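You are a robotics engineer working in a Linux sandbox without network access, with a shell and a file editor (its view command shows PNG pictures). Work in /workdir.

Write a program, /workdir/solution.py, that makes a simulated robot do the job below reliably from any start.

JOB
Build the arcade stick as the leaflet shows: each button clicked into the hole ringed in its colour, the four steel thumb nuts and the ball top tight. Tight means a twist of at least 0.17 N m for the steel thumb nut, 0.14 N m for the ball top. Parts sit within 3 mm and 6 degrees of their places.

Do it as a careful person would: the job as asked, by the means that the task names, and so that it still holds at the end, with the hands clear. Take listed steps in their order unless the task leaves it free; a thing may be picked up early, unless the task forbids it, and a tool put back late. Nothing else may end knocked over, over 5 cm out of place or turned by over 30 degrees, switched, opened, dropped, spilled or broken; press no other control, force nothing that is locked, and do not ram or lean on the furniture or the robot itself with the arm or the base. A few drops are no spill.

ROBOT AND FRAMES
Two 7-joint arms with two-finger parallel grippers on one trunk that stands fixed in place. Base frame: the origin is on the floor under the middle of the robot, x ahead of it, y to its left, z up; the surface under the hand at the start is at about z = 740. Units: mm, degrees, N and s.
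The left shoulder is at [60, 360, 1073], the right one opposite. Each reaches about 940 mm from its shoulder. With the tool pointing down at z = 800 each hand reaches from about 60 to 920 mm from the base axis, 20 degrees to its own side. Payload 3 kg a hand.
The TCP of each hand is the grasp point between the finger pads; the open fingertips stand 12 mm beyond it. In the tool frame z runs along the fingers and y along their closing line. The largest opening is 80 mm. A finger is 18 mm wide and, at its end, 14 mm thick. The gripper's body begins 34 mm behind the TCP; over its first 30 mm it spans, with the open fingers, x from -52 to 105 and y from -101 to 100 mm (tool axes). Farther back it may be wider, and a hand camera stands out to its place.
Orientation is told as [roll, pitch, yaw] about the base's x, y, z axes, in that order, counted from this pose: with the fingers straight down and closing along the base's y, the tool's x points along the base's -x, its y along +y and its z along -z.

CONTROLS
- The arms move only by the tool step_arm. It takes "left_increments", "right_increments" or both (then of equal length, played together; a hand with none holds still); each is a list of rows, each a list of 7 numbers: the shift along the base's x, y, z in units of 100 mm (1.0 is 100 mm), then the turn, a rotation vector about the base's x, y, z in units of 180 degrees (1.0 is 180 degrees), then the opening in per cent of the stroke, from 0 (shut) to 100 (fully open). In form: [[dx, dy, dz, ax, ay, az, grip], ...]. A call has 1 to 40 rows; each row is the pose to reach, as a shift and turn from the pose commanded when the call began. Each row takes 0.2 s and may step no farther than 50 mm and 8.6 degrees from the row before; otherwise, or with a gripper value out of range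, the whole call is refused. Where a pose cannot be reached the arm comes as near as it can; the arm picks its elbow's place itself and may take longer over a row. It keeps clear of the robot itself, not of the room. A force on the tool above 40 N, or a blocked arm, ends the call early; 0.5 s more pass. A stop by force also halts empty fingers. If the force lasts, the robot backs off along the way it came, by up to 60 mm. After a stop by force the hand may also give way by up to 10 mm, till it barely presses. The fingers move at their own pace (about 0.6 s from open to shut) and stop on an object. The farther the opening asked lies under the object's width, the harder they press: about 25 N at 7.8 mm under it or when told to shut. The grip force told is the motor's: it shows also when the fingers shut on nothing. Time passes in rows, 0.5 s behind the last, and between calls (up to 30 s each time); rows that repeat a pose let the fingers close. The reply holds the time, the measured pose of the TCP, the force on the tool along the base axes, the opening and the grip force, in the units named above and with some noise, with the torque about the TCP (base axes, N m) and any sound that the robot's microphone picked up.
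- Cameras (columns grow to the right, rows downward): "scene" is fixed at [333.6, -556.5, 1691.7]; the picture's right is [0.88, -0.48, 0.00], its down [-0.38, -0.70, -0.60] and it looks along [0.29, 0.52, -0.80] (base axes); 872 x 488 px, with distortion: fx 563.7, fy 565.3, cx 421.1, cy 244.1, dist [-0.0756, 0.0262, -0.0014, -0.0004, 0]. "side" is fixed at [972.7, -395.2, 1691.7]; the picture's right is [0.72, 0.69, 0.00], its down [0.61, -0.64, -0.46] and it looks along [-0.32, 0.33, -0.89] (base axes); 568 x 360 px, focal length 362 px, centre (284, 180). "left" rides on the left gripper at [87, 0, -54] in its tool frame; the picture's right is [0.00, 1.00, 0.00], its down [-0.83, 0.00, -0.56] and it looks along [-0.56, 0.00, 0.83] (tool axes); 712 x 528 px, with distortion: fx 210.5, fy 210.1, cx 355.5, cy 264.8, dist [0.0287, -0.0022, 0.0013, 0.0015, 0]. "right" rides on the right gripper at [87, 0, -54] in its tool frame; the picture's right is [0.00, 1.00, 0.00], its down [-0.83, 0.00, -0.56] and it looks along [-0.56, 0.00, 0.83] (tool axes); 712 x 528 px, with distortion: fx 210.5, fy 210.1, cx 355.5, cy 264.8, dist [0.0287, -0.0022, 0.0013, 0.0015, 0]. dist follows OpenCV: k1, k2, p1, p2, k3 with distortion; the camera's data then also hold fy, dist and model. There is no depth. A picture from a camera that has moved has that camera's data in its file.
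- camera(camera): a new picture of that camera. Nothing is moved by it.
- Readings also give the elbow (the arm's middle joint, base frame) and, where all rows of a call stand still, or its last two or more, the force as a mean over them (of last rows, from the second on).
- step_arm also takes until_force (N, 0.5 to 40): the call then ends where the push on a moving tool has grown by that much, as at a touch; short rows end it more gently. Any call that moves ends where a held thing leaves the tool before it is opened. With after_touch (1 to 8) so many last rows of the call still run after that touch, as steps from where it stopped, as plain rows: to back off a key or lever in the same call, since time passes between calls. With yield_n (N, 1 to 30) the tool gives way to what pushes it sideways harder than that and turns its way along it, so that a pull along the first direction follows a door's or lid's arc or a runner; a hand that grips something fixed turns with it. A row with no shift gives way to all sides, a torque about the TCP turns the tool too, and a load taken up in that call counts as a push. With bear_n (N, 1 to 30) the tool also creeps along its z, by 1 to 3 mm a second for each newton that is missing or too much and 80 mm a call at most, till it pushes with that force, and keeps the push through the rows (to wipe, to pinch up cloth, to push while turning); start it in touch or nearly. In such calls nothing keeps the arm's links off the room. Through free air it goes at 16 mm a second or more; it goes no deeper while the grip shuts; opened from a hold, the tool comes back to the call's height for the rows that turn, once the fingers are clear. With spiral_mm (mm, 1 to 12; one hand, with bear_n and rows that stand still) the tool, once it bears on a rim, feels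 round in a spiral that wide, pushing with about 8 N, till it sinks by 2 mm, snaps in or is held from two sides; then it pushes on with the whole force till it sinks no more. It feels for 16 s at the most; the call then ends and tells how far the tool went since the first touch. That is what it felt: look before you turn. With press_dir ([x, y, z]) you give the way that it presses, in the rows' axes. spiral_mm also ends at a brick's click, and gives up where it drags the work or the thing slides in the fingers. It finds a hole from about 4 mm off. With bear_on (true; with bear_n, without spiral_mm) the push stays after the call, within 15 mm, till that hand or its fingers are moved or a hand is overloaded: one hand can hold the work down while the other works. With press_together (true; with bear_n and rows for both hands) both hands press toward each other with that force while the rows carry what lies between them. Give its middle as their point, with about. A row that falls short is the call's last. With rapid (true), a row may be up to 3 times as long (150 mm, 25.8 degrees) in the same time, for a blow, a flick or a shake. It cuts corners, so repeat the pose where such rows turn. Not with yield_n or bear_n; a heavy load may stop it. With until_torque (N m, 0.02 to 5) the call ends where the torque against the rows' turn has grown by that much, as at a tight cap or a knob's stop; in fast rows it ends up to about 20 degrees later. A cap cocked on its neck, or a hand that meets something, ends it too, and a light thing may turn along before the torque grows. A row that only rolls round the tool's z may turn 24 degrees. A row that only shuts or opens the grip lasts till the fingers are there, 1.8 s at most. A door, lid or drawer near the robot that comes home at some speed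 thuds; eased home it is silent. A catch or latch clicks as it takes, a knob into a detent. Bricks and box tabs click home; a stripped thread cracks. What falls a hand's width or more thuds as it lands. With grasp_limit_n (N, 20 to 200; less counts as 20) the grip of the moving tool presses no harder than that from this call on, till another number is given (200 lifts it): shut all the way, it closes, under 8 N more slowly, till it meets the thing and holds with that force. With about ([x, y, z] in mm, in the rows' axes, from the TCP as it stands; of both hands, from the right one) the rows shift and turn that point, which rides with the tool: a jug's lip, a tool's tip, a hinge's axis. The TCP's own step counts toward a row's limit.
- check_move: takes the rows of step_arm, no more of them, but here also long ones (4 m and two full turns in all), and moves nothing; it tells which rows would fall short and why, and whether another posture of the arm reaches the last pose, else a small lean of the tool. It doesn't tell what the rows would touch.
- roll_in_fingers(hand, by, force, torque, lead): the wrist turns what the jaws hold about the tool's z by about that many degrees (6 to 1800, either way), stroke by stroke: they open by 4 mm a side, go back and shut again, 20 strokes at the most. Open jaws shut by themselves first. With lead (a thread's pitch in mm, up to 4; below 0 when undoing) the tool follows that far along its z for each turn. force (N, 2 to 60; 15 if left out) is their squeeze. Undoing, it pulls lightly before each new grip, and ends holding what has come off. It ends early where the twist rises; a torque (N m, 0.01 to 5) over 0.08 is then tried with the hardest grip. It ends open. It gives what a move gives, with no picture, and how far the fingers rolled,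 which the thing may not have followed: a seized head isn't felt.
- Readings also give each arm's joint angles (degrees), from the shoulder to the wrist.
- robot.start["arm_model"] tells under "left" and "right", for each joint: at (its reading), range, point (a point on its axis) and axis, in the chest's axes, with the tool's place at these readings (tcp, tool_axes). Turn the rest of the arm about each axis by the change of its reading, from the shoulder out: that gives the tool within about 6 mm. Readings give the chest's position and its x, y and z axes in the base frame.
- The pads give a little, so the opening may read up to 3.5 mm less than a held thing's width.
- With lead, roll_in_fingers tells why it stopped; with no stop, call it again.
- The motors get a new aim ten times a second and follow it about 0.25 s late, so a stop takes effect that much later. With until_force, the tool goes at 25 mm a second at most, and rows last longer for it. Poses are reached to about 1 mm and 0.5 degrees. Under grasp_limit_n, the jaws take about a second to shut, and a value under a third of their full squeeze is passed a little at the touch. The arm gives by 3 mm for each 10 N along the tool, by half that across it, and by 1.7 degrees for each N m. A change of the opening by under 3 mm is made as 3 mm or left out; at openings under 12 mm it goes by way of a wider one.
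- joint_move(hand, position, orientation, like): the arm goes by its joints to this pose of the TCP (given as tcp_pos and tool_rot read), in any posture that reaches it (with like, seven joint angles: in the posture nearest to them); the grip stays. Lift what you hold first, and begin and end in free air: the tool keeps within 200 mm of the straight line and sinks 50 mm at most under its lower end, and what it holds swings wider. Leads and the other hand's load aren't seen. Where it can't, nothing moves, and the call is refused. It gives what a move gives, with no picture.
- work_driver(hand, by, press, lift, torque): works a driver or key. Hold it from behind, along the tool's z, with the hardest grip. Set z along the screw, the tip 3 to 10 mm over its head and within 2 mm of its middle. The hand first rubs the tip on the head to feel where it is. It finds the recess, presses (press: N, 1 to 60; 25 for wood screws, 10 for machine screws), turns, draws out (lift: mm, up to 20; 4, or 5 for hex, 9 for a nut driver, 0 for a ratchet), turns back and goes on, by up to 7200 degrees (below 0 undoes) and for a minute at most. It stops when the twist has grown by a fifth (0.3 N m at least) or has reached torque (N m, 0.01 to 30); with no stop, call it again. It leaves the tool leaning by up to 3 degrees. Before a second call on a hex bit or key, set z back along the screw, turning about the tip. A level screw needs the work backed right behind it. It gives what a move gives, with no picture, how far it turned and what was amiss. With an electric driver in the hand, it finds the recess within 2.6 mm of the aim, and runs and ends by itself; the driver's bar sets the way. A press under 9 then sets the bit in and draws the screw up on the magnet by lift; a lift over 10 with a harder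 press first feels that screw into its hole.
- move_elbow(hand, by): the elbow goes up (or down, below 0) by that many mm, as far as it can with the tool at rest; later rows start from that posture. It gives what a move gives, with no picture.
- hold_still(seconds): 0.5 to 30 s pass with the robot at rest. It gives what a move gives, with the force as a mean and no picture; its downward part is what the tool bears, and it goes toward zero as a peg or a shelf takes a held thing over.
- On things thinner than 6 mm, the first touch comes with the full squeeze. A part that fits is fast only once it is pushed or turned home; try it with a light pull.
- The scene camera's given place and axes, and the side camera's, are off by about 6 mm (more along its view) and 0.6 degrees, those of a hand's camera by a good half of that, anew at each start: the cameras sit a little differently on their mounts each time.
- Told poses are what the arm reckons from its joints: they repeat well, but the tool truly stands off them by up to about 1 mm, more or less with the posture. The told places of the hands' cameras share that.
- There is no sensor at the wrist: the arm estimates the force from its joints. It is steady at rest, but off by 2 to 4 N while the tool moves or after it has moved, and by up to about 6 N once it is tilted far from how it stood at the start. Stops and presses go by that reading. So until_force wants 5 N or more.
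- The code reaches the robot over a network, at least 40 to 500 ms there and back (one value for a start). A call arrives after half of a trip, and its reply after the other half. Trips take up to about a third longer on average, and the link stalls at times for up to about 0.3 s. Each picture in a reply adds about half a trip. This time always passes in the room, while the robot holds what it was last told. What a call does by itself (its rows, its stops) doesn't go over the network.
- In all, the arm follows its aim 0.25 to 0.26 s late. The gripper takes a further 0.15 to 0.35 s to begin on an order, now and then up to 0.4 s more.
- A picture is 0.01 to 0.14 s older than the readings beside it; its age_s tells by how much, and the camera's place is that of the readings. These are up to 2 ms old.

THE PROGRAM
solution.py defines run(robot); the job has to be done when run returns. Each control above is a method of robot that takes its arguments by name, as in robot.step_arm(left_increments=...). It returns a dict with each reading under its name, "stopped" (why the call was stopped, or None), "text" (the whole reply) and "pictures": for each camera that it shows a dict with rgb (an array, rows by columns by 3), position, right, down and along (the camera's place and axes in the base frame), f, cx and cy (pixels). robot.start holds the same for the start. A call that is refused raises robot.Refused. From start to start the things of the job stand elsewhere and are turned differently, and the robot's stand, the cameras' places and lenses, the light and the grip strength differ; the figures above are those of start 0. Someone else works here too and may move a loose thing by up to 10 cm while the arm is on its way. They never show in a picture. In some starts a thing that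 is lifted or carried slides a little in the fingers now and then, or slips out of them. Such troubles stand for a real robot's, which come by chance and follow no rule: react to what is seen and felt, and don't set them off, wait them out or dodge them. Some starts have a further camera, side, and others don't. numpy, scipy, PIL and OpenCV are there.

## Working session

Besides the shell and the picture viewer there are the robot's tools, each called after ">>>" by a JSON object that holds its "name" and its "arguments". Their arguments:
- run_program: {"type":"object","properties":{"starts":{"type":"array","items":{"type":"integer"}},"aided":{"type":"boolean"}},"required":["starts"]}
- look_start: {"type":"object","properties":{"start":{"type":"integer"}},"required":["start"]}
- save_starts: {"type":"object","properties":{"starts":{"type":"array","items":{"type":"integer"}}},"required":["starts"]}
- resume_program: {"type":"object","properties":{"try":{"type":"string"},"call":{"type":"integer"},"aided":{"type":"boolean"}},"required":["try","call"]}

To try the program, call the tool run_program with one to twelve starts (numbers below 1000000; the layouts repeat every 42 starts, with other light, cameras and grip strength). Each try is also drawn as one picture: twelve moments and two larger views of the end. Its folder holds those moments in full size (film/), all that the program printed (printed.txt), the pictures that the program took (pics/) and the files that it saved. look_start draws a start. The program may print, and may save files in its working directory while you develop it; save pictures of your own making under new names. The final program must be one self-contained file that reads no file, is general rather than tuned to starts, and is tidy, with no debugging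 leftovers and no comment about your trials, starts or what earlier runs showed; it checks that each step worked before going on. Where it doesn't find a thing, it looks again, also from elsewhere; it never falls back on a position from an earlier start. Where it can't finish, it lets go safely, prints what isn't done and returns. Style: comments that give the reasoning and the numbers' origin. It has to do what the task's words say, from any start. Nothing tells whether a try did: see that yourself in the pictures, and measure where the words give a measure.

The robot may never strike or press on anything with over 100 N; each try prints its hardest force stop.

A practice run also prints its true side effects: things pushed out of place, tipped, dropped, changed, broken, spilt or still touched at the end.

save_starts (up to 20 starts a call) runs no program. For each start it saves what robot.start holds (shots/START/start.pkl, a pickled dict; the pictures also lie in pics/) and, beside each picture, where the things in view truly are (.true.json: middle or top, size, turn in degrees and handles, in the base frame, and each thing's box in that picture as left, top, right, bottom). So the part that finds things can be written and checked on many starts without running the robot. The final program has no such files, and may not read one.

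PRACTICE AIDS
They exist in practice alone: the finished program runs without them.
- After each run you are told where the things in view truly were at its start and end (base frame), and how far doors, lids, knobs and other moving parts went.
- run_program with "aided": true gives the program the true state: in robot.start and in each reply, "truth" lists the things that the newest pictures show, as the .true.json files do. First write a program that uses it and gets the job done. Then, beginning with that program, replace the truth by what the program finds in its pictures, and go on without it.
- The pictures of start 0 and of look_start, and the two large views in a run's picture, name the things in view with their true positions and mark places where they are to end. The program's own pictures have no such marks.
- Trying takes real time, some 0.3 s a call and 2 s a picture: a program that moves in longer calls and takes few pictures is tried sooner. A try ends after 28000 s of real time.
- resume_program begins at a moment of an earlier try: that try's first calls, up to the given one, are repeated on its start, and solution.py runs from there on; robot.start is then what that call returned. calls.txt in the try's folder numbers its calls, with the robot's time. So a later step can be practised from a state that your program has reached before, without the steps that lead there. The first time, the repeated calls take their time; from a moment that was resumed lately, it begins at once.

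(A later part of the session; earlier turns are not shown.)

```bash
cd /workdir/dev; ls; ls /workdir; wc -l src/*
```

```text
__pycache__
base0.py
base1.py
build.py
debug.py
e1.py
e2.py
e3.py
e4.py
e5.py
e6.py
e7.py
e8.py
ed.py
ev.py
fix0L.npy
fix0R.npy
fl.py
grip.txt
hdr.py
inj.py
jh.py
lg.py
lib.py
m1.py
m2.py
m3.py
m4.py
m5.py
m6.py
mkj.py
mkset.py
old.py
replay.py
rp.py
sets
src
src_081
src_082
src_083
src_088
src_091
src_094
st.py
states
t.py
t10.py
t11.py
t12.py
t13.py
t14.py
t15.py
t16.py
t17.py
t18.py
t19.py
t2.py
t20.py
t21.py
t22.py
t23.py
t24.py
t25.py
t26.py
t27.py
t28.py
t29.py
t3.py
t30.py
t31.py
t32.py
t33.py
t34.py
t35.py
t36.py
t37.py
t38.py
t39.py
t4.py
t40.py
t41.py
t42.py
t43.py
t44.py
t45.py
t46.py
t47.py
t48.py
t49.py
t5.py
t50.py
t51.py
t52.py
t6.py
t60.py
t61.py
t62.py
t63.py
t64.py
t65.py
t66.py
t67.py
t68.py
t69.py
t7.py
t70.py
t71.py
t72.py
t73.py
t74.py
t75.py
t76.py
t77.py
t78.py
t79.py
t8.py
t80.py
t81.out
t81.py
t9.py
t90.py
t_feas.py
t_find.py
t_layout.py
t_leaf.py
t_plan.py
tr.sh
traces.py
v1.py
ver
view.py
vis0.py
x1.py
x10.py
x11.py
x2.py
x3.py
x30.py
x31.py
x4.py
x40.py
x41.py
x42.py
x43.py
x5.py
x50.py
x51.py
x52.py
x53.py
x6.py
x60.py
x61.py
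x62.py
x63.py
x7.py
x8.py
x9.py
xraw.py
dev
pics
runs
shots
solution.py
start0
tl.py
   234 src/a_geometry.py
   167 src/b_models.py
   193 src/c_vision.py
   426 src/d_find.py
   232 src/e_arm.py
   233 src/f_plan.py
   470 src/g_bench.py
   306 src/h_job.py
  2261 total
```

```bash
cd /workdir; ls -d runs/094* tries/094* 2>/dev/null | head -20; cat dev/tr.sh
```

```text
runs/094_start161
runs/094_start162
runs/094_start163
runs/094_start164
runs/094_start165
runs/094_start166
runs/094_start167
runs/094_start168
runs/094_start169
runs/094_start170
runs/094_start171
runs/094_start173
#!/bin/bash
grep -v " touch \| locate\|check_held\|lift_elbow\|take_stock" /workdir/runs/$1/trace.txt | awk -v a=$2 -v b=$3 '$1>=a && $1<=b' | cut -c1-${4:-150}
```

```bash
cd /workdir/dev; cat build.py; python3 build.py final; wc /workdir/solution.py; grep -n "open(\|pickle\|truth\|imwrite" /workdir/solution.py | head; cat /workdir/runs/094_start165/printed.txt | head -30; cat /workdir/runs/094_start171/printed.txt | head -30
```

```text
import glob,sys
s=''.join(open(f).read() for f in sorted(glob.glob('/workdir/dev/src/*.py')))
a=sys.argv[1:]
if a[:1]!=['final']:
    src=(glob.glob(f'/workdir/runs/{a[0]}')[0],int(a[1])) if len(a)>1 and a[0]!='-' else (None,0)
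    s+=open('/workdir/dev/debug.py').read().replace("exec(open('/workdir/dev/traces.py').read())",open('/workdir/dev/traces.py').read())+f'\nRESUME={src!r}\n'
    if len(a)>2: s+=open(a[2]).read()
compile(s,'solution.py','exec'); open('/workdir/solution.py','w').write(s); print(len(s.split('\n')),'lines')
2262 lines
  2261  15477 118821 /workdir/solution.py
panel: the panel does not go in
The arcade stick is built.
calls 1047 real 1289 cpu 84
thumb nut: the thumb nut has come off its thread
The arcade stick is built.
calls 926 real 1277 cpu 166
```

```bash
cd /workdir/dev; cat src/h_job.py
```

```text
# ---------------------------------------------------------------- the job

PANEL_Z = RIM_Z + PANEL_TOP
LEVER_Z = 6.0
TIP_Z = LEVER_Z + SHAFT_TOP
HOVER = 20.0        # from this high a held part doesn't hide its place from the camera
STROKE = 13 * 23    # degrees, in rows of 23: what the wrist can turn with some range to spare
RUBS = (1, 3.8, 5.5)    # how far a nut is rubbed on its stud, try by try; the widest covers any error of sight

# Where to try next when a part lands on an edge, in the tool's frame. The fingers centre it along y;
# along x, which is the camera's line of sight, it is known less well.
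FEELING = sorted(((0.9 * i, 0.8 * k) for i in range(3, -4, -1) for k in range(-2, 3)),
                 key=lambda spot: math.hypot(spot[0], 1.6 * spot[1]))[:23]


@dataclasses.dataclass(eq=False)
class Seat:
    """A part's place, in the case's frame."""
    kind: Kind
    place: tuple
    entry: float            # height over the seat at which the part may first touch something
    halt: float = 0.0       # height at which lowering ends: on a thread or on catches, or to let the part fall
    yaws: tuple = ANY_YAW   # the turns that are as good
    push: float = 6.0       # what it is lowered with; more lets a chamfer draw it in from farther off
    twist: float = 0.0      # what it is screwed down with
    squeeze: float = 200.0  # the grip's limit for that, at which the fingers slip before the thread suffers


class Job(Bench):
    def __init__(self, robot):
        super().__init__(robot)
        self.rings = {}
        self.doubts = []        # what was done, but could not be checked

    def locate(self, view, arm):
        """Fits the case, or the panel once that covers it, and moves all that is built with it."""
        base = next((part for part in self.built if part.kind is PANEL), self.built[0])
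        screens = [part for part in self.built if part.kind not in (CASE, PANEL)]
        if arm.held:
            screens.append(Part(arm.held.kind, view.tool @ arm.held.pose))
        pose = slide(base.shape, base.pose, [view], 6, screens)
        pose, found = fit(base.shape, pose, [view], (2, 2, 1, 0, 0, 1), 4, screens)
        if found < 0.35:
            raise Trouble(f"the {base.kind.name} is not where it was")
        moved = upright(*pose[:3, 3], yaw_of(pose)) @ inverse(base.pose)
        for part in self.built:
            part.pose = moved @ part.pose

    def seat_pose(self, seat, yaw):
        pose = self.built[0].pose @ upright(*seat.place, yaw)
        if seat.place[:2] == LEVER_HOLE and seat.kind is not LEVER:
            pose[:2, 3] = self.known(LEVER).pose[:2, 3]
        return pose

    def locate_shaft(self, view, arm):
        """The lever has some play in the case, so its shaft is sighted by itself."""
        lever = self.known(LEVER)
        screens = [part for part in self.built if part.kind not in (CASE, LEVER)]
        screens.append(Part(arm.held.kind, view.tool @ arm.held.pose))
        lever.pose, _ = fit(lever.shape, lever.pose, [view], (1.5, 1.5, 0, 0, 0, 0), 3, screens)

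    def mount(self, seat):
        """Fetches a part, sets it in at its seat and checks that it is there."""
        fall = seat.halt if seat.kind is WASHER else 0
        grasp = self.fetch(seat.kind, [raised(self.seat_pose(seat, yaw), fall) for yaw in seat.yaws])
        arm, yaw = grasp.arm, yaw_of(inverse(self.built[0].pose) @ grasp.target)
        if seat.kind is PANEL and not self.known(PANEL_REST):
            self.fixtures.append(Part(PANEL_REST, grasp.part.pose))
        if seat.twist:      # begin with the wrist wound back as far as it goes
            yaw += YAW_PLAY - 2 - arm.twist(grasp.target @ grasp.hold)

        def home():
            return self.seat_pose(seat, yaw) @ inverse(arm.held.pose)

        on_shaft = seat.kind in (SLEEVE, WASHER, BALL)
        if seat.kind is not PANEL:      # the panel hides the case, which was located just before
            view = self.peer(arm, home(), PEER_Z - 15)
            self.check_held(arm, view)
            self.locate(view, arm)
            if on_shaft:
                self.locate_shaft(view, arm)
        self.travel(arm, raised(home(), seat.entry + HOVER))
        view = arm.look()
        self.check_held(arm, view)
        if on_shaft:
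            self.locate_shaft(view, arm)
        arm.heard, clicks = "", seat.kind.name.endswith("button")
        if seat.twist:
            self.screw(arm, seat, home())
        else:
            self.lower(arm, seat, home())
            if clicks:
                self.click(arm, home())
            self.let_go(arm, grasp.opening)
        self.built.append(Part(seat.kind, self.seat_pose(seat, yaw)))
        if not clicks:      # a click is the better proof: a flange hardly stands out from a ring of its own colour
            self.check_seated(arm)

    def check_held(self, arm, view):
        """Measures how far the held part has slid down; a thin plate may also tip between the pads."""
        held, flat = arm.held, arm.held.kind in (PANEL, BOARD, WASHER)
        spread, reach = ((0.3, 0.2, 2, 2, 2, 0.5), 6) if flat else ((0.05, 0.05, 1, 0, 0, 0), 2.5)
        tries = [fit(held.shape, shift(*-slid * view.tool[2, :3]) @ held.pose, [view.from_tool()], spread, reach)
                 for slid in np.arange(0, 9, 1.5)]
        pose, score = max(tries, key=lambda pair: pair[1] - 0.03 * np.linalg.norm((pair[0] - held.pose)[:3, 3]))
        if score < (0.35 if flat else 0.2):     # a small glossy part mirrors what is round it
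            raise Trouble(f"the {held.kind.name} has shifted in the fingers")
        held.pose = pose

    def lower(self, arm, seat, home):
        """Lets the held part down to where it halts, and feels round where it lands on an edge."""
        height, enough = seat.entry + 2, seat.halt + min(5, (seat.entry - seat.halt) / 2)
        end = seat.halt - (0 if seat.kind is WASHER else 4)
        for x, y in FEELING:
            tool = home @ shift(x, y, 0)
            arm.move(at_height(arm.pose, home[2, 3] + height + 2), pace=8)
            arm.settle(raised(tool, height + 2))
            height = end + arm.touch(raised(tool, end), seat.push, 1 if height - end < 16 else 2)
            if height < enough:
                return
        raise Trouble(f"the {seat.kind.name} does not go in")

    def click(self, arm, home):
        """Pushes a button home. Its catches take at about 10 N, so the touch before may have done it."""
        for force in (18, 28):
            arm.glide([at_height(arm.pose, home[2, 3] - 12)], 1.5, until_force=force)
            if "snap" in arm.heard:
                return
        raise Trouble("no click was heard")

    def start_thread(self, arm, seat, home, far):
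        """Sets the held part on its thread under a light push, which is 2.5 mm of the arm's give, and rubs
        it to and fro. The chamfers draw it in from 1.5 mm off; friction eats about as much of a rub."""
        pushed = raised(home, seat.halt - 2.5)
        rubs = [pushed @ shift(*carry(turn(0, 0, angle), [0, far, 0])) for angle in (0, 180, 300, 120, 240, 60)]
        if arm.glide([pushed, *rubs, pushed], 1, rest=2):       # the jolt as it takes may stop the arm
            arm.glide([at_height(arm.pose, pushed[2, 3])], 1)

    def screw(self, arm, seat, home):
        """Turns the part about its own axis, stroke by stroke, till the fingers slip on it."""
        hold, wide = inverse(arm.held.pose), arm.held_width + 10
        strokes = math.ceil((seat.halt / PITCH + 0.5) * 360 / STROKE)

        def swing(end, stroke, opening, pause=None):
            """Rolls to an angle of the stroke, and follows the thread but for its last millimetre, which keeps
            the fingertips off the panel. First it may stand for 3 rows with another opening."""
            begin, depth = (first - arm.aim)[[5, 2]]
            way = np.linspace((begin, depth), (end, min(stroke * STROKE / 360 * PITCH, seat.halt - 1)),
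                              math.ceil(abs(end - begin) / 23.01) + 1)
            aims = [arm.aim_for(raised(start @ turn(0, 0, -angle), -down) @ hold) for angle, down in way]
            arm.play(([(aims[0], pause)] * 3 if pause else [(aims[0], opening)]) + [(aim, opening) for aim in aims[1:]])

        def take_anew(stroke):
            swing(0, stroke, wide, wide)
            if abs(arm.grip(0, grasp_limit_n=seat.squeeze) - arm.held_width) > 2.5:
                raise Trouble(f"the {seat.kind.name} has come off its thread")

        arm.move(raised(home, seat.entry + 4), pace=8)
        arm.settle(raised(home, seat.entry + 1.5))
        for far in RUBS:
            self.start_thread(arm, seat, home, far)
            start, first = arm.told() @ arm.held.pose, arm.aim_for(arm.told())
            swing(STROKE, 1, 0)
            # Only its thread draws it down. But the told height may be off by as much with the
            # wrist's angle, so after the widest rub it is left to the next grip to tell.
            if first[2] - arm.told()[2, 3] > 0.15 or far == RUBS[-1]:
                break
            swing(0, 0, 0)
        arm.held = None
        take_anew(1)
        for stroke in range(2, strokes + 1):
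            swing(STROKE, stroke, 0)
            take_anew(stroke)
        for _ in range(3):
            # Fingers that shut while they turn bite harder than sliding ones: a weak grip needs that.
            if seat.kind is NUT and arm.read("finger_force") < 33:
                for blow in range(9):
                    swing((blow % 3 + 1) * STROKE / 3, strokes, 0, wide - 4)
                    if blow % 3 == 2:
                        take_anew(strokes)
            if arm.feels_twist(seat.twist, min(seat.squeeze, 45)):
                return
            take_anew(strokes)
            swing(STROKE, strokes, 0)
            take_anew(strokes)
        self.doubts.append(f"a {seat.kind.name} is screwed down, but its twist could not be felt")
        arm.grip(wide)

    def shows_seated(self, view, part):
        """Whether a part's edges are seen within 3 mm and 6 degrees of its place."""
        screens = [other for other in self.built if other is not part]
        pose, found = fit(part.shape, part.pose, [view], (2, 2, 0.3, 0, 0, 3 if part.kind.size[1] else 0), 5, screens)
        return found > 0.3 and gap(pose, part.pose) < 3 and abs(yaw_of(inverse(part.pose) @ pose)) < 6

    def check_seated(self, arm):
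        """Looks at the part that was just set in. If it isn't seen there, it may have fallen off."""
        part, tool = self.built[-1], arm.pose
        for height in (10, 35):
            view = self.peer(arm, tool, PEER_Z + height)
            self.locate(view, arm)
            if self.shows_seated(view, part):
                return
        self.built.remove(part)
        self.seek(*part.pose[:2, 3])
        if part.kind not in self.missing():
            raise Trouble(f"the {part.kind.name} has not stayed in its place")
        self.built.append(part)
        self.doubts.append(f"a {part.kind.name} was felt to go in, but is not clearly seen in its place")

    def read_rings(self):
        """Which colour rings which big hole; the kit has two buttons of each."""
        arm, panel = self.at_work, self.known(PANEL)
        view = self.look_from(arm, *carry(panel.pose, [40, 0, 0])[:2] + [60, 0], 130, 0)
        self.locate(view, arm)
        seen = [view.colours_at(carry(panel.pose, circle(x, y, PANEL_TOP, 16.5)[0])) for x, y in BIG_HOLES]
        colours = 2 * list(BUTTONS)
        _, picks = linear_sum_assignment([[-np.mean(ring == colour) for colour in colours] for ring in seen])
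        self.rings = {hole: BUTTONS[colours[pick]] for hole, pick in zip(BIG_HOLES, picks)}

    def stand_ball(self):
        """A ball that has rolled may have its hole anywhere. It is turned between picking and putting down till it
        stands on its flat. While no hole is seen that is somewhere underneath, and any quarter turn brings it out."""
        sighted = False
        for _ in range(8):
            ball = self.stock(BALL)[0]
            if sighted and tilt_of(ball.pose) < 1:
                return
            ball.pose = ball.pose if sighted else rolled(ball, 0, 90)
            grasp = self.best_grasp([ball], Planner.pinches)
            if grasp is None:
                break
            if not self.pick(grasp):
                sighted = False
                continue
            self.put_down(grasp.arm, grasp.target @ grasp.hold, grasp.opening)
            ball, arm = self.loose[-1], grasp.arm
            views = [self.look_from(arm, *ball.middle[:2], 62, yaw * arm.side, 46) for yaw in (45, -45, -135, -225)]
            sighted &= self.follow(ball, views, 20)     # off its flat it may roll on
            ball = self.stock(BALL)[0]
            pose = find_hole(ball, views)
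            if pose is not None:
                ball.pose, sighted = pose, True
        raise Trouble("it can't be stood on its flat")

    def recover(self):
        """Empties the hand, and finds again what has fallen or was moved."""
        place = self.at_work.told()[:2, 3]
        self.unload(self.at_work)
        self.seek(*place)

    def insist(self, seat):
        """Mounts a part; after a trouble it tidies up and tries again."""
        for attempt in range(6):
            try:
                if attempt:
                    self.recover()
                    if seat.kind is BALL:
                        self.stand_ball()
                return self.mount(seat)
            except Impasse:
                raise
            except (Trouble, ValueError) as trouble:    # a fit to next to no edges has no solution
                print(f"{seat.kind.name}: {trouble}")
        raise Trouble(f"the {seat.kind.name} could not be set in")

    def build(self):
        self.survey()
        self.insist(Seat(BOARD, (45, -5, 14), 6, yaws=(0,)))
        self.insist(Seat(LEVER, (*LEVER_HOLE, LEVER_Z), 10, yaws=(0, 90, 180, 270)))
        self.insist(Seat(PANEL, (0, 0, RIM_Z), STUD_TOP - RIM_Z, yaws=(0,)))
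        self.read_rings()
        for stud in STUDS:
            self.insist(Seat(NUT, (*stud, PANEL_Z), STUD_TOP - PANEL_Z, 6.1, twist=0.18))
        for hole in BIG_HOLES + SMALL_HOLES:
            self.insist(Seat(self.rings.get(hole, SMALL_BUTTON), (*hole, PANEL_Z - 22.6), 22, 2, push=9))
        self.insist(Seat(SLEEVE, (*LEVER_HOLE, 43.6), TIP_Z - 43.6))
        self.insist(Seat(WASHER, (*LEVER_HOLE, PANEL_Z), TIP_Z - PANEL_Z, 4))
        self.insist(Seat(BALL, (*LEVER_HOLE, TIP_Z - 8), 8, 6.5, twist=0.16, squeeze=25))

    def withdraw(self):
        """Ends with empty hands, out of the way."""
        for step in (self.unload, self.park) if self.at_work else ():
            try:
                step(self.at_work)
            except Trouble as trouble:
                print(f"While withdrawing: {trouble}")
                if isinstance(trouble, Impasse):
                    return

    def undone(self):
        counts = {kind: kind.count - sum(part.kind is kind for part in self.built) for kind in KINDS if kind not in (CASE, TRAY)}
        return [f"{count} x {kind.name}" for kind, count in counts.items() if count]


def run(robot):
    job = Job(robot)
    try:
        job.build()
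    except Exception as trouble:    # whatever it was, the hand still has to let go
        print(f"Stopped: {trouble}.")
    job.withdraw()
    for doubt in job.doubts:
        print(f"Not sure: {doubt}.")
    print(f"Not done, still to be set in: {', '.join(job.undone())}." if job.undone() else "The arcade stick is built.")
```

```bash
cd /workdir/dev; cat src/g_bench.py
```

```text
# ---------------------------------------------------------------- handling things on the bench

TRAVEL_Z = TABLE_Z + 150    # a carried lever clears the studs, and a carried sleeve the lever
SMALL_PARTS = 35            # none of them stands higher, wherever it has been moved
PEER_Z = TABLE_Z + 110      # the empty fingertips clear the lever's tip by 11 mm
STILL_THERE, CONFIRMED = 0.24, 0.38     # the likeness that a known part has to keep, and that a new finding has to reach

# Where the hands look from, counted from the case: the small parts lie to its right. Each begins
# over bare table, which gives its camera the tint that all colours are judged against.
LOOKS = {"right": [(-220, -100), (-220, -370), (0, -370), (170, -330), (130, -110), (0, -20)],
         "left": [(-220, 130), (20, 290), (130, 130), (20, 20)]}
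SWEEPS = [(-20, -60, 150, 90), (-70, 40, 150, 170), (0, 0, 170, 0)]     # later looks: shift, height and yaw


class Bench:
    """What stands where, and how to see, fetch and put down things without touching others."""

    def __init__(self, robot):
        self.robot = robot
        self.arms = [Arm(robot, "right"), Arm(robot, "left")]
        self.built = []         # the case, and the parts that are in it
        self.fixtures = []      # leaflet, tray and the panel's rest
        self.loose = []
        self.shunned = []       # tool poses at which a grasp has failed
        self.ghosts = []        # findings that a closer look or the fingers have belied
        self.upset = False      # whether anything may have fallen
        self.loosenings = 0
        self.bare = None        # the map of bare table
        self.turning_x = math.inf       # up to here a hand may turn freely before the leaflet
        self.at_work = None
        self.sweeps = itertools.cycle(SWEEPS)

    # ------------------------------------------------------------ getting about

    def park(self, arm):
        self.route(arm, arm.parking, None if arm.held else 80)
        if arm.is_wound_up():
            arm.unwind()

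    def hand_over_to(self, arm):
        """One arm works at a time; the other waits far out on its own side."""
        if self.at_work not in (None, arm):
            self.park(self.at_work)
        self.at_work = arm

    def travel(self, arm, pose, opening=None):
        self.hand_over_to(arm)
        for _ in range(2):
            if arm.is_wound_up():
                self.park(arm)
            self.route(arm, pose, opening)
            if not arm.is_wound_up():
                return

    def detour(self, arm, start, goal):
        """Stops before the case that keep a load from being over it, where it could fall in, for longer than need be."""
        case, (first, last) = self.built[0].pose, (arm.aim_for(end) for end in (start, goal))
        ends = carry(inverse(case), [first[:3], last[:3]])
        lane = [np.array([x, -110, ends[0, 2]]) for x in (-170, np.clip(ends[1, 0], -170, 170), 170)]

        def cost(stops):
            points = np.concatenate([np.linspace(*leg, 30) for leg in itertools.pairwise([ends[0], *stops, ends[1]])])
            return np.linalg.norm(np.diff(points, axis=0), axis=1) @ (1 + 4 * np.all(np.abs(points[1:, :2]) < (150, 88), axis=1))

        stops = min((stops for count in range(3) for stops in itertools.permutations(lane, count)), key=cost)
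        gone = np.cumsum(np.linalg.norm(np.diff([ends[0], *stops, ends[1]], axis=0), axis=1))
        return [tool_pose([*carry(case, stop), *(first + (last - first) * far / gone[-1])[3:]]) for stop, far in zip(stops, gone)]

    def way(self, arm, start, goal, laden=False):
        """Up, back from the leaflet and from the end of the reach, across with the hand about upright, out and down."""
        ends = [at_height(end, max(end[2, 3], TRAVEL_Z)) for end in (start, goal)]
        inner = [straightened(end) if is_steep(end) else end for end in ends]
        reach = REACH - (14 if max(tilt_of(end @ DOWN) for end in inner) < 3 else 110)
        inner = [arm.drawn_in(shift(min(0, self.turning_x - end[0, 3]), 0, 0) @ end, reach) for end in inner]
        inner[1:1] = [arm.drawn_in(stop, reach) for stop in self.detour(arm, *inner)] if laden else []
        return [arm.drawn_in(ends[0], REACH), *inner, arm.drawn_in(ends[1], REACH), goal]

    def free_height(self, arm, tool, obstacles):
        """How high the TCP has to be to travel here. A load is kept low, so that it can't fall far."""
        if arm.held is None:
            return TRAVEL_Z
        load = carry(tool @ arm.held.pose, arm.held.shape.cloud)
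        low, high = load.min(0), load.max(0)
        under = np.all((obstacles > low - 15)[:, :2] & (obstacles < high + 15)[:, :2], axis=1)
        z = tool[2, 3] - low[2] + obstacles[under, 2].max(initial=TABLE_Z + SMALL_PARTS) + 10
        while z < TRAVEL_Z and room(at_height(tool, z), arm.held_width + 2, obstacles) < 8:
            z += 8
        return min(z, TRAVEL_Z)

    def route(self, arm, pose, opening):
        obstacles = skyline(self.others(None)) if arm.held else None
        climb = min(25, self.free_height(arm, arm.pose, obstacles) - arm.aim[2])
        if climb > 1:       # gently out from between things, with the fingers as they are
            arm.move(raised(arm.pose, climb), pace=8)
        arm.lift_elbow()
        way = self.way(arm, arm.pose, pose, arm.held is not None)
        if arm.held and max(arm.aim[2], pose[2, 3]) < PARKING_Z - 50:
            tools = [at_height(arm.pose, TRAVEL_Z)]
            tools += map(tool_pose, arm.rows_to(way[:-1], 24, arm.aim_for(tools[0])))
            heights = maximum_filter1d([self.free_height(arm, tool, obstacles) for tool in tools], 3)
            way = [*map(at_height, tools, heights), pose]
        arm.move(*way, opening=opening, pace=25 if arm.held else 40, rest=1)

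    def peer(self, arm, tool, z, opening=None):
        """A picture from as nearly over a tool's pose as there is room: the camera rides 87 mm before the TCP."""
        obstacles, way = skyline(self.fixtures), unit(tool[:2, 0])
        for back in (87, 65, 45, 0):
            pose = at_height(shift(*-back * way, 0) @ tool, z)
            if arm.held:
                pose = at_height(pose, max(z, self.free_height(arm, pose, skyline(self.others(None)))))
            camera = pose @ arm.mount       # a leaning hand may turn it away; it sees 51 degrees up and down
            in_sight = unit((tool - camera)[:3, 3]) @ camera[:3, 2] > math.cos(math.radians(42))
            if back == 0 or (in_sight and arm.overreach(pose) < 0 and room(pose, 80, obstacles) > 8):
                self.travel(arm, arm.drawn_in(pose, REACH), opening)
                return arm.look()

    # ------------------------------------------------------------ finding things

    def look_from(self, arm, x, y, height, yaw, opening=79):
        pose = arm.drawn_in(upright(max(x, 370), y, TABLE_Z + height, yaw) @ DOWN, REACH - 14)
        twist = arm.twist(pose)
        pose = pose @ turn(0, 0, twist - np.clip(twist, -135, 135))
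        while pose[2, 3] < PEER_Z and room(pose, opening, skyline(self.others(None))) < 10:
            pose = raised(pose, 8)
        self.travel(arm, pose, opening)
        return arm.look()

    def find_case(self):
        """The camera isn't trued up yet, so in the end a poor fit will do; other things score half as well as that."""
        views = []
        for y, enough in ((-80, GOOD_SCORE), (120, GOOD_SCORE), (-280, POOR_SCORE)):
            views += [self.look_from(self.arms[0], x, y, 190, 0) for x in (420, 580)]
            found = [examine(CASE, pose, views, 14) for pose in guesses(CASE, Plan(views), [])]
            if any(case.score > enough for case in found):
                return max(found, key=lambda case: case.score)
        raise Trouble("no case is to be seen")

    def survey(self):
        """The first look round: finds the case, trues up both cameras on it and maps the bench."""
        for arm in self.arms:
            self.park(arm)
        case, views = self.find_case(), []
        x, y = case.pose[:2, 3]
        for arm in self.arms:
            openings = itertools.cycle((12, 46, 79))    # the pads tell most when seen at several openings
            level = [self.look_from(arm, x + dx, y + dy, 180, 0, next(openings)) for dx, dy in LOOKS[arm.name]]
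            turned = [self.look_from(arm, x + dx, y + dy * arm.side, 140, yaw * arm.side, next(openings))
                      for dx, dy, yaw in ((-30, 40, 50), (-30, 40, -80), (70, 90, -165))]   # the last is over the tray
            arm.mount = calibrate(turned + level, case.pose)
            views += turned + level
        self.built = [max((examine(CASE, case.pose @ turn(0, 0, yaw), views, 10) for yaw in (0, 180)), key=lambda case: case.score)]
        plan = Plan(views)
        leaflet = find_leaflet(plan, self.built[0])
        if leaflet is None:
            raise Trouble("the leaflet is not to be seen, so the room behind the case is unknown")
        self.fixtures, self.bare = [leaflet], plan.share((TABLE,), [0]) > 0.5
        self.turning_x = carry(leaflet.pose, [-150, 0, 0])[0] - 45
        self.take_stock(views)
        if self.missing():
            self.search()

    def take_stock(self, views):
        """Forgets the loose parts that these views show to be gone, and adds those that they show."""
        for part in list(self.loose):
            screens, near = self.screens(part), [view for view in views if gap(view.camera, part.pose) < 180]
            if best_views(near, part, screens) and examine(part.kind, part.pose, near, 3, screens).likeness < STILL_THERE:
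                self.loose.remove(part)
        kinds = self.missing() + [TRAY] * (not self.known(TRAY))
        fallen, plan = [kind for kind in kinds if self.upset and kind not in FLOORS], Plan(views)
        for part in find_parts(views, [kind for kind in kinds if kind not in fallen], self.others(None)):
            (self.fixtures if part.kind is TRAY else self.loose).append(part)
        for kind in fallen:
            self.verify(find_fallen(kind, plan, self.others(None), self.ghosts))

    def verify(self, findings):
        """Some pose of a part fits the panel's print or a shadow by chance, but not from other sides too.
        So the five likeliest spots are looked at anew, and the findings there are judged by that alone."""
        for _ in range(5):
            if not findings or findings[0].kind not in self.missing():
                return
            first = findings[0]
            alike = [part for part in findings if np.linalg.norm((part.middle - first.middle)[:2]) < 0.7 * first.kind.size[0]]
            findings = [part for part in findings if part not in alike]
            floor, size = floor_under(self.others(None), *first.middle[:2]), np.ptp(first.shape.cloud, axis=0).max()
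            views = self.look_round(*first.middle[:2], floor - TABLE_Z + size + 40, (10, -100))
            seen = max((examine(part.kind, part.pose, views, 3, self.screens(part)) for part in alike[:8]), key=lambda part: part.likeness)
            (self.loose if seen.likeness > CONFIRMED else self.ghosts).append(seen)

    def missing(self):
        return [kind for kind in KINDS if kind is not TRAY and kind.count > sum(part.kind is kind for part in self.others(None))]

    def look_round(self, x, y, height, yaws):
        arm = next(arm for arm in [self.at_work, *self.arms] if y * arm.side > -200)
        return [self.look_from(arm, min(x, self.turning_x), y, height, yaw * arm.side) for yaw in yaws]

    def seek(self, x, y):
        """Looks from three sides at a place where something may have fallen, and farther if it isn't there.
        What isn't found might be knocked over later, so the work waits for that."""
        self.upset = True
        self.take_stock(self.look_round(x, y, 140, (60, -45, -150)))
        for _ in range(2):
            if self.missing():
                self.search()

    def search(self):
        """Looks over the whole bench anew, from other places and sides each time."""
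        (x, y), (dx, dy, height, yaw) = self.built[0].pose[:2, 3], next(self.sweeps)
        self.take_stock([self.look_from(arm, x + u + dx, y + v - dy * arm.side, height, -yaw * arm.side)
                         for arm in self.arms for u, v in LOOKS[arm.name]])

    def stock(self, kind):
        """The loose parts of a kind. While there is none it searches."""
        for searches in itertools.count():
            parts = [part for part in self.loose if part.kind is kind]
            if parts:
                return parts
            if searches == len(SWEEPS):
                raise Impasse(f"no loose {kind.name} is to be seen")
            self.search()
            self.upset = True

    def others(self, part):
        return [other for other in self.built + self.fixtures + self.loose if other is not part]

    def screens(self, part):
        """The things near a part that may hide some of it."""
        return [other for other in self.others(part) if other.kind not in (TRAY, LEAFLET, PANEL_REST)
                and gap(other.pose, part.pose) < 70 + (other.kind.size[0] + part.kind.size[0]) / 2]

    def follow(self, part, views, reach):
        """Brings a loose part's pose up to date from close pictures. Gives whether it is about where it was."""
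        poses = [part.pose]
        if part.kind is NUT and self.upset and tilt_of(part.pose) < 10:     # upside down it looks much the same from afar
            poses.append(part.pose @ shift(0, 0, NUT_TOP) @ turn(180, 0, 0))
        seen = max((examine(part.kind, pose, views, reach, self.screens(part)) for pose in poses), key=lambda seen: seen.likeness)
        if seen.likeness < STILL_THERE:
            self.loose.remove(part)
            self.ghosts.append(part)
            self.loose += find_parts(views, [part.kind], self.others(None))
            if part.kind in self.missing():
                self.seek(*part.middle[:2])
            return False
        moved, part.pose = carry(inverse(part.pose) @ seen.pose, part.shape.cloud) - part.shape.cloud, seen.pose
        return np.linalg.norm(moved, axis=1).max() < 6

    # ------------------------------------------------------------ picking up and putting down

    def best_grasp(self, parts, holds, targets=None, ignored=()):
        """The cheapest grasp that gets one of these parts to one of the targets, or with none to a free spot."""
        errands = []
        for part in parts:
            others = [other for other in self.others(part) if other not in ignored]
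            # Lying flat, the washer is taken with the fingertips pressed 1 mm onto its floor, which is no obstacle then.
            sunk = floor_under(others, *part.middle[:2]) + 1.4 - part.pose[2, 3]
            if part.kind is WASHER and 0 < sunk < 5:
                part.pose = raised(part.pose, sunk)
            planner = Planner(self.arms, part, others, self.shunned, self.way_out(part))
            places = self.free_places(part) if targets is None else targets
            errands += [(grasp, planner) for grasp in planner.errands(holds(planner), places)]
        errands.sort(key=lambda pair: pair[0].cost + 0.3 * (pair[0].arm is not self.at_work))
        for count, grasp in enumerate(grasp for grasp, planner in errands if planner.has_way(grasp)):
            arm, end = grasp.arm, raised(grasp.target @ grasp.hold, 4)
            self.hand_over_to(arm)
            if count == 2 or arm.is_wound_up():     # the posture that the arm is in may be what hinders it
                self.park(arm)
            if arm.can_follow(self.way(arm, arm.pose, grasp.tool) + self.way(arm, grasp.tool, end, True)):
                return grasp
        return None

    def free_places(self, part):
        """The roomiest piece of bare table before the case, where both arms reach, at twelve yaws."""
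        obstacles, (x, y) = skyline(self.others(part))[::3, :2], self.built[0].pose[:2, 3]
        spots = grid(x + span(-230, -150, 20), span(-200, 200, 20))
        margin = cv2.distanceTransform(self.bare.astype(np.uint8), cv2.DIST_L2, 3) * CELL
        cells = np.round((spots - [MAP_X[0], MAP_Y[0]]) / CELL).astype(int)
        free = np.minimum(margin[tuple(cells.T)] + 30, [np.linalg.norm(obstacles - spot, axis=1).min() for spot in spots])
        spot = spots[np.argmax(np.minimum(free, 120) - 0.1 * np.abs(spots[:, 1]))]
        return [upright(*spot, TABLE_Z, yaw) for yaw in range(0, 360, 30)]

    def slides(self, part):
        """The roomiest places nearby to which a part can be slid on its floor, clear of all things after 10 mm."""
        others, cloud, middle = self.others(part), carry(part.pose, part.shape.cloud), part.middle[:2]
        obstacles = skyline(others)
        walls = KDTree(obstacles[obstacles[:, 2] > cloud[:, 2].min() + 3, :2])
        rated = []
        for way, far in itertools.product(circle(0, 0, 0, 14)[1][:, :2], (30, 55)):
            gaps = [walls.query(cloud[:, :2] + gone * way)[0].min() for gone in span(10, far, 5)]
            if min(gaps) > 2.5 and floor_under(others, *middle + far * way) <= floor_under(others, *middle) < cloud[:, 2].min() + 8:
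                rated.append((far / 10 - min(gaps[-1], 35), shift(*far * way, 0) @ part.pose))
        return [place for _, place in sorted(rated, key=lambda pair: pair[0])[:5]]

    def known(self, kind):
        return next((part for part in self.others(None) if part.kind is kind), None)

    def peg(self):
        """The top of the washer's peg. The washer on it shows its place better than the tray does."""
        tray, washer = self.known(TRAY), self.known(WASHER)
        if washer and washer.pose[2, 3] > TABLE_Z + 12:
            return washer.pose[:3, 3] + 6 * UP
        return carry(tray.pose, WASHER_PEG) if tray else np.zeros(3)

    def way_out(self, part):
        """The level shift that draws the board clear of the washer, which a straight lift might fling off."""
        if part.kind is not BOARD:
            return np.eye(4)
        cloud, way = (carry(part.pose, part.shape.cloud) - self.peg())[:, :2], unit((part.pose[:3, 3] - self.peg())[:2])
        return next(shift(*far * way, 0) for far in itertools.count(0, 6) if np.linalg.norm(cloud + far * way, axis=1).min() > 21)

    def is_wedged(self, part):
        """Whether the peg stands in the board's outline, or so near that the washer is jammed under the connector."""
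        x, y, z = carry(inverse(part.pose), self.peg())
        return part.kind is BOARD and abs(x) < 42 and -29 < y < 20 and 3 < z < 11

    def next_grasp(self, kind, targets):
        """A grasp that mounts a part; else one that sets it aside, or first what is in its way, or that slides it out."""
        parts = self.stock(kind)
        # One that has toppled or lies on the case comes first: it might roll off, or be in the way.
        parts = [part for part in parts if tilt_of(part.pose) > 10 or self.built[0].covers(part.middle)] or parts
        grasp = self.best_grasp(parts, Planner.grips, targets)
        for part in parts:
            grasp = grasp or self.best_grasp([part], Planner.pinches)
        if grasp is None:
            wish = self.best_grasp(parts[:1], Planner.pinches, ignored=self.loose)
            if wish:
                grasp = self.best_grasp([min((other for other in self.loose if other is not wish.part),
                                             key=lambda other: room(wish.tool, wish.opening, skyline([other])))], Planner.pinches)
        grasp = grasp or self.best_grasp(parts[:1], Planner.presses, self.slides(parts[0]))
        if grasp is None:
            self.loose = [part for part in self.loose if part not in parts]     # it may have been seen wrongly
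            raise Trouble(f"there is no way to grasp the {kind.name}")
        return grasp

    def fetch(self, kind, targets):
        """Takes up a part so that it can be set in at one of the targets. Gives the grasp."""
        for _ in range(8):
            grasp = self.next_grasp(kind, targets)
            if grasp.width == 0:
                self.nudge(grasp)
            elif self.pick(grasp):
                if grasp.mounts:
                    return grasp
                self.put_down(grasp.arm, grasp.target @ grasp.hold, grasp.opening)
        raise Trouble(f"the {kind.name} can't be got into a good grip")

    def nudge(self, grasp):
        """Presses on a part with 3 mm of the arm's give, which is 5 to 10 N, and draws it to the target.
        Then it is found anew, and so is the tray if that may have slid along."""
        arm, tray = grasp.arm, self.known(TRAY)
        self.travel(arm, raised(grasp.tool, 20), 0)
        left = arm.touch(raised(grasp.tool, -5))
        arm.glide([raised(pose @ grasp.hold, left - 8) for pose in (grasp.part.pose, grasp.target)], 2, until_force=20)
        self.loose = [part for part in self.loose if part is not grasp.part]
        if tray and gap(tray.pose, grasp.part.pose) < 150:
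            self.fixtures.remove(tray)
        self.seek(*grasp.target[:2, 3])
        if tray and not self.known(TRAY):
            self.fixtures.append(tray)

    def loosen(self, board):
        """A light press tips the board off the peg or the washer that it is jammed on. It is not to be forced.
        As it gives, the tray may shoot away; that is drawn back, with the two parts on its end."""
        self.loosenings += 1
        grasp = self.loosenings <= 3 and self.best_grasp([board], Planner.presses, [board.pose])
        if not grasp:
            raise Impasse("the board is jammed on the washer's peg, and does not come loose without force")
        before = self.known(TRAY)
        self.nudge(grasp)
        tray = self.known(TRAY)
        if before and gap(before.pose, tray.pose) > 15:
            back = shift(*(before.pose - tray.pose)[:2, 3], 0) @ tray.pose
            grasp = self.best_grasp([tray], Planner.presses, [back], [self.known(BOARD), self.known(WASHER)])
            if grasp:
                self.nudge(grasp)

    def pick(self, grasp):
        """Gives False, with the hand empty, where the part isn't as the grasp was planned for."""
        arm, part, planned = grasp.arm, grasp.part, grasp.tool
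        views = [self.peer(arm, straightened(planned) if is_steep(planned) else planned, PEER_Z, grasp.opening)]
        if not self.follow(part, views, 8):
            return False
        # The second picture, from just over the part, crosses the first and so fixes its height too.
        standoff = shift(0, 0, -grasp.standoff)
        over = shift(*grasp.tool[:3, 3] - planned[:3, 3]) @ planned @ standoff
        arm.move(arm.drawn_in(at_height(over, max(PEER_Z, over[2, 3])), REACH), over, pace=20, rest=2)
        views.append(arm.look())
        if not self.follow(part, views, 2):
            return False
        if self.is_wedged(part):
            self.loosen(part)
            return False
        # A pinch keeps the slant that was checked for room; a grip has to match the part's.
        tool = grasp.tool if grasp.mounts else shift(*grasp.tool[:3, 3] - planned[:3, 3]) @ planned
        width = self.clasp(grasp, tool)
        self.loose.remove(part)
        view = arm.look()
        arm.held, arm.held_width = Part(part.kind, inverse(view.tool) @ part.pose), width
        if grasp.mounts:
            arm.held.pose[1, 3] = inverse(grasp.hold)[1, 3]     # the fingers have drawn it to their middle
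            spread = (1, 0.4, 0.1, 0.1, 0.1, 2 if part.kind.size[1] else 0)
            arm.held.pose, _ = fit(part.shape, arm.held.pose, [view.from_tool()], spread, 6 if part.kind is PANEL else 3)
        if gap(self.way_out(part), np.eye(4)) > 0:
            arm.move(raised(self.way_out(part) @ arm.pose, 1), pace=3)
        return True

    def clasp(self, grasp, tool):
        """Goes the last stretch along the fingers and shuts them. Gives their width."""
        arm, name = grasp.arm, grasp.part.kind.name
        self.shunned.append(tool)
        arm.settle(tool @ shift(0, 0, -grasp.standoff))
        if arm.touch(tool, pace=2) > 3:
            raise Trouble(f"the fingers met something on their way down to the {name}")
        width = arm.grip(0)
        if width < 1:
            self.loose.remove(grasp.part)
            self.ghosts.append(grasp.part)
        if abs(width - grasp.width) > (2 if grasp.mounts else 3.5):
            raise Trouble(f"the fingers read {width:.1f} mm on the {name}")
        self.shunned.pop()
        return width

    def let_go(self, arm, opening):
        part, arm.held = Part(arm.held.kind, arm.told() @ arm.held.pose), None
        arm.move(at_height(arm.pose, arm.told()[2, 3] + 0.5), opening=opening, rest=3)
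        return part

    def put_down(self, arm, tool, opening, foot=TABLE_Z):
        self.travel(arm, raised(tool, 45))
        arm.move(raised(tool, 16), pace=8)
        arm.touch(raised(tool, -8))
        part = self.let_go(arm, opening)
        if tilt_of(part.pose) < 15:
            self.loose.append(Part(part.kind, upright(*part.pose[:2, 3], foot, yaw_of(part.pose))))
        elif part.kind is BALL:
            self.loose.append(part)
        else:
            self.seek(*part.middle[:2])

    def back_out(self, arm):
        """Rises over everything before it goes anywhere: what it holds may be on the shaft. Where that is caught, it lets go."""
        for _ in range(2):
            if arm.held is None:
                arm.grip(min(80, max(arm.opening, float(arm.read("grip_width")) + 8)))
            if arm.rise(TRAVEL_Z):
                return
            arm.held = None
        raise Impasse(f"the {arm.name} hand is caught")

    def get_free(self, arm):
        """Out of a posture in which a way fell short: the hand rights itself and goes to park, or else the arm goes by its joints."""
        if arm.aim[2] > PEER_Z and arm.glide(self.way(arm, arm.pose, arm.parking)[1:], 25):
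            arm.unwind()
        arm.fell_short = False

    def unload(self, arm):
        """Empties the hand without harm: the panel goes back on its rest, anything else to a free spot."""
        self.back_out(arm)
        if arm.fell_short:
            self.get_free(arm)
        rest = self.known(PANEL_REST)
        if arm.held is None:
            return
        if arm.held.kind is PANEL and rest:
            self.put_down(arm, rest.pose @ inverse(arm.held.pose), arm.held_width + 10, rest.pose[2, 3])
        else:
            hold, opening = inverse(arm.held.pose), round(arm.held_width + 10)
            lie, _ = best_lie(arm.held.shape, hold, opening)
            tools = [place @ lie @ hold for place in self.free_places(arm.held)]
            self.put_down(arm, min(tools, key=lambda tool: abs(arm.twist(tool))), opening)
```

```bash
cd /workdir/dev; grep -n -i "panel" /workdir/runs/094_start165/trace.txt | cut -c1-170 | head -40; echo; grep -n -i "come off" -B14 -A14 /workdir/runs/094_start171/trace.txt | cut -c1-170 | head -70
```

```text
4:47 68s take_stock panel 729,256 0.80; board 849,-31 0.89; thumb  738,-382 0.92; thumb  710,-214 0.79; ball t 903,-374 1.00; sleeve 836,-469 0.77; blue b 763,-260 0.75; 
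52:181 292s best_grasp panel grips left cost 1.6 w20.0 at (731.0,251.4,771.3) y70.1 t0.1 to (691.8,-54.3,789.6) y-32.1 t0.0
81:310 439s lower TROUBLE the panel does not go in
82:310 439s mount TROUBLE the panel does not go in
85:325 471s take_stock thumb  738,-382 0.92; thumb  710,-214 0.79; ball t 903,-374 1.00; sleeve 836,-469 0.77; blue b 763,-260 0.75; washer 844,-159 0.74; red bu 772,-334
87:326 471s best_grasp panel grips left cost 1.7 w20.0 at (731.4,251.6,771.1) y70.3 t0.0 to (691.8,-54.3,789.6) y-32.1 t0.0

92-279 635s follow (858.9,-254.7,739.6) y-0.0 t0.0 0.44 e0.61 True
93-282 640s touch left 0.1 (857.4,-256.7,755.9) y38.4 t13.6 F[-0.3  1.7  1.6]  
94-284 642s pick [ 1.7   0.96 16.02] [ 4.65 13.09 38.17] w20.9 f34.6
95-289 659s touch left 7.6 (364.1,137.3,755.7) y128.1 t13.6 F[1.2 0.  1.9] stop 
96-290 660s put_down ok
97-291 660s best_grasp thumb nut grips right cost 1.4 w21.3 at (362.0,138.3,753.2) y104.8 t0.0 to (660.4,-57.9,802.8) y75.8 t0.0
98-294 665s follow (363.9,139.4,739.9) y89.8 t0.0 0.97 e1.00 True
99-296 668s follow (363.9,139.4,740.3) y89.8 t0.0 0.73 e0.85 True
100-299 673s touch left -0.5 (363.3,139.7,753.0) y105.0 t0.2 F[0.2 0.9 0.6]  
101-301 675s pick [ 0.7   0.02 13.12] [-0.17  0.   15.2 ] w21.2 f35.1
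102-304 682s check_held [ 0.7   0.02 13.35] [-0.17  0.   15.2 ] w21.2
103-304 682s locate (591.8,53.2,740.0) y-89.1 t0.0
104-306 684s check_held [ 0.7   0.03 13.28] [-0.17  0.   15.2 ] w21.2
105-310 693s start_thread (1,) [1.29 0.61 7.42] F[ 0.7 -1.1 10.4] []
106:313 703s screw TROUBLE the thumb nut has come off its thread
107:313 703s mount TROUBLE the thumb nut has come off its thread
108-353 812s verify thumb nut first [ 820. -286.  751.]t90 s0.50 L0.53 NO [ 813. -280.  749.]t100 s0.05 L0.14 [ 819. -268.  750.]t89 s0.03 L0.11 [577.  24. 801.]t77 s0.29
109-353 812s take_stock ball t 443,-280 0.93; sleeve 660,-116 0.82; blue b 450,-104 0.77; blue b 546,-163 0.72; yellow 608,-138 0.71; washer 752,-50 0.68; yellow 732,-218
110-357 817s lift_elbow [ 13.  -5.  27. 156.   5.  28. -55.]
111-369 834s lift_elbow [-31. -40.  -5. 154.  -4.  66. -33.]
112-379 879s lift_elbow [-26. -40. -10. 154.  -7.  66. -31.]
113-408 937s verify thumb nut first [ 447. -437.  756.]t81 s0.47 L0.54 NO [ 449. -444.  751.]t53 s0.20 L0.26 [547. 112. 798.]t91 s0.18 L0.22 [653.  44. 802.]t71 s0.26 L0.
114-408 937s take_stock ball t 443,-280 0.93; sleeve 660,-116 0.82; blue b 450,-104 0.77; blue b 546,-163 0.72; yellow 608,-138 0.71; washer 752,-50 0.68; yellow 732,-218
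115-408 937s search done
116-412 944s lift_elbow [   1.    8.   47.  143.  -10.   32. -114.]
117-415 947s lift_elbow [  -5.  -19.   24.  170.   16.   29. -166.]
118-425 963s lift_elbow [-25. -40. -11. 154.  -8.  66. -30.]
119-438 1016s verify thumb nut first [670. -55. 803.]t70 s0.46 L0.57 NO YES [671. -57. 801.]t66 s0.46 L0.54
120-438 1016s take_stock ball t 443,-280 0.93; sleeve 660,-116 0.82; blue b 450,-104 0.77; blue b 546,-163 0.72; yellow 608,-138 0.71; washer 752,-50 0.68; yellow 732,-21
121-438 1016s search done
```

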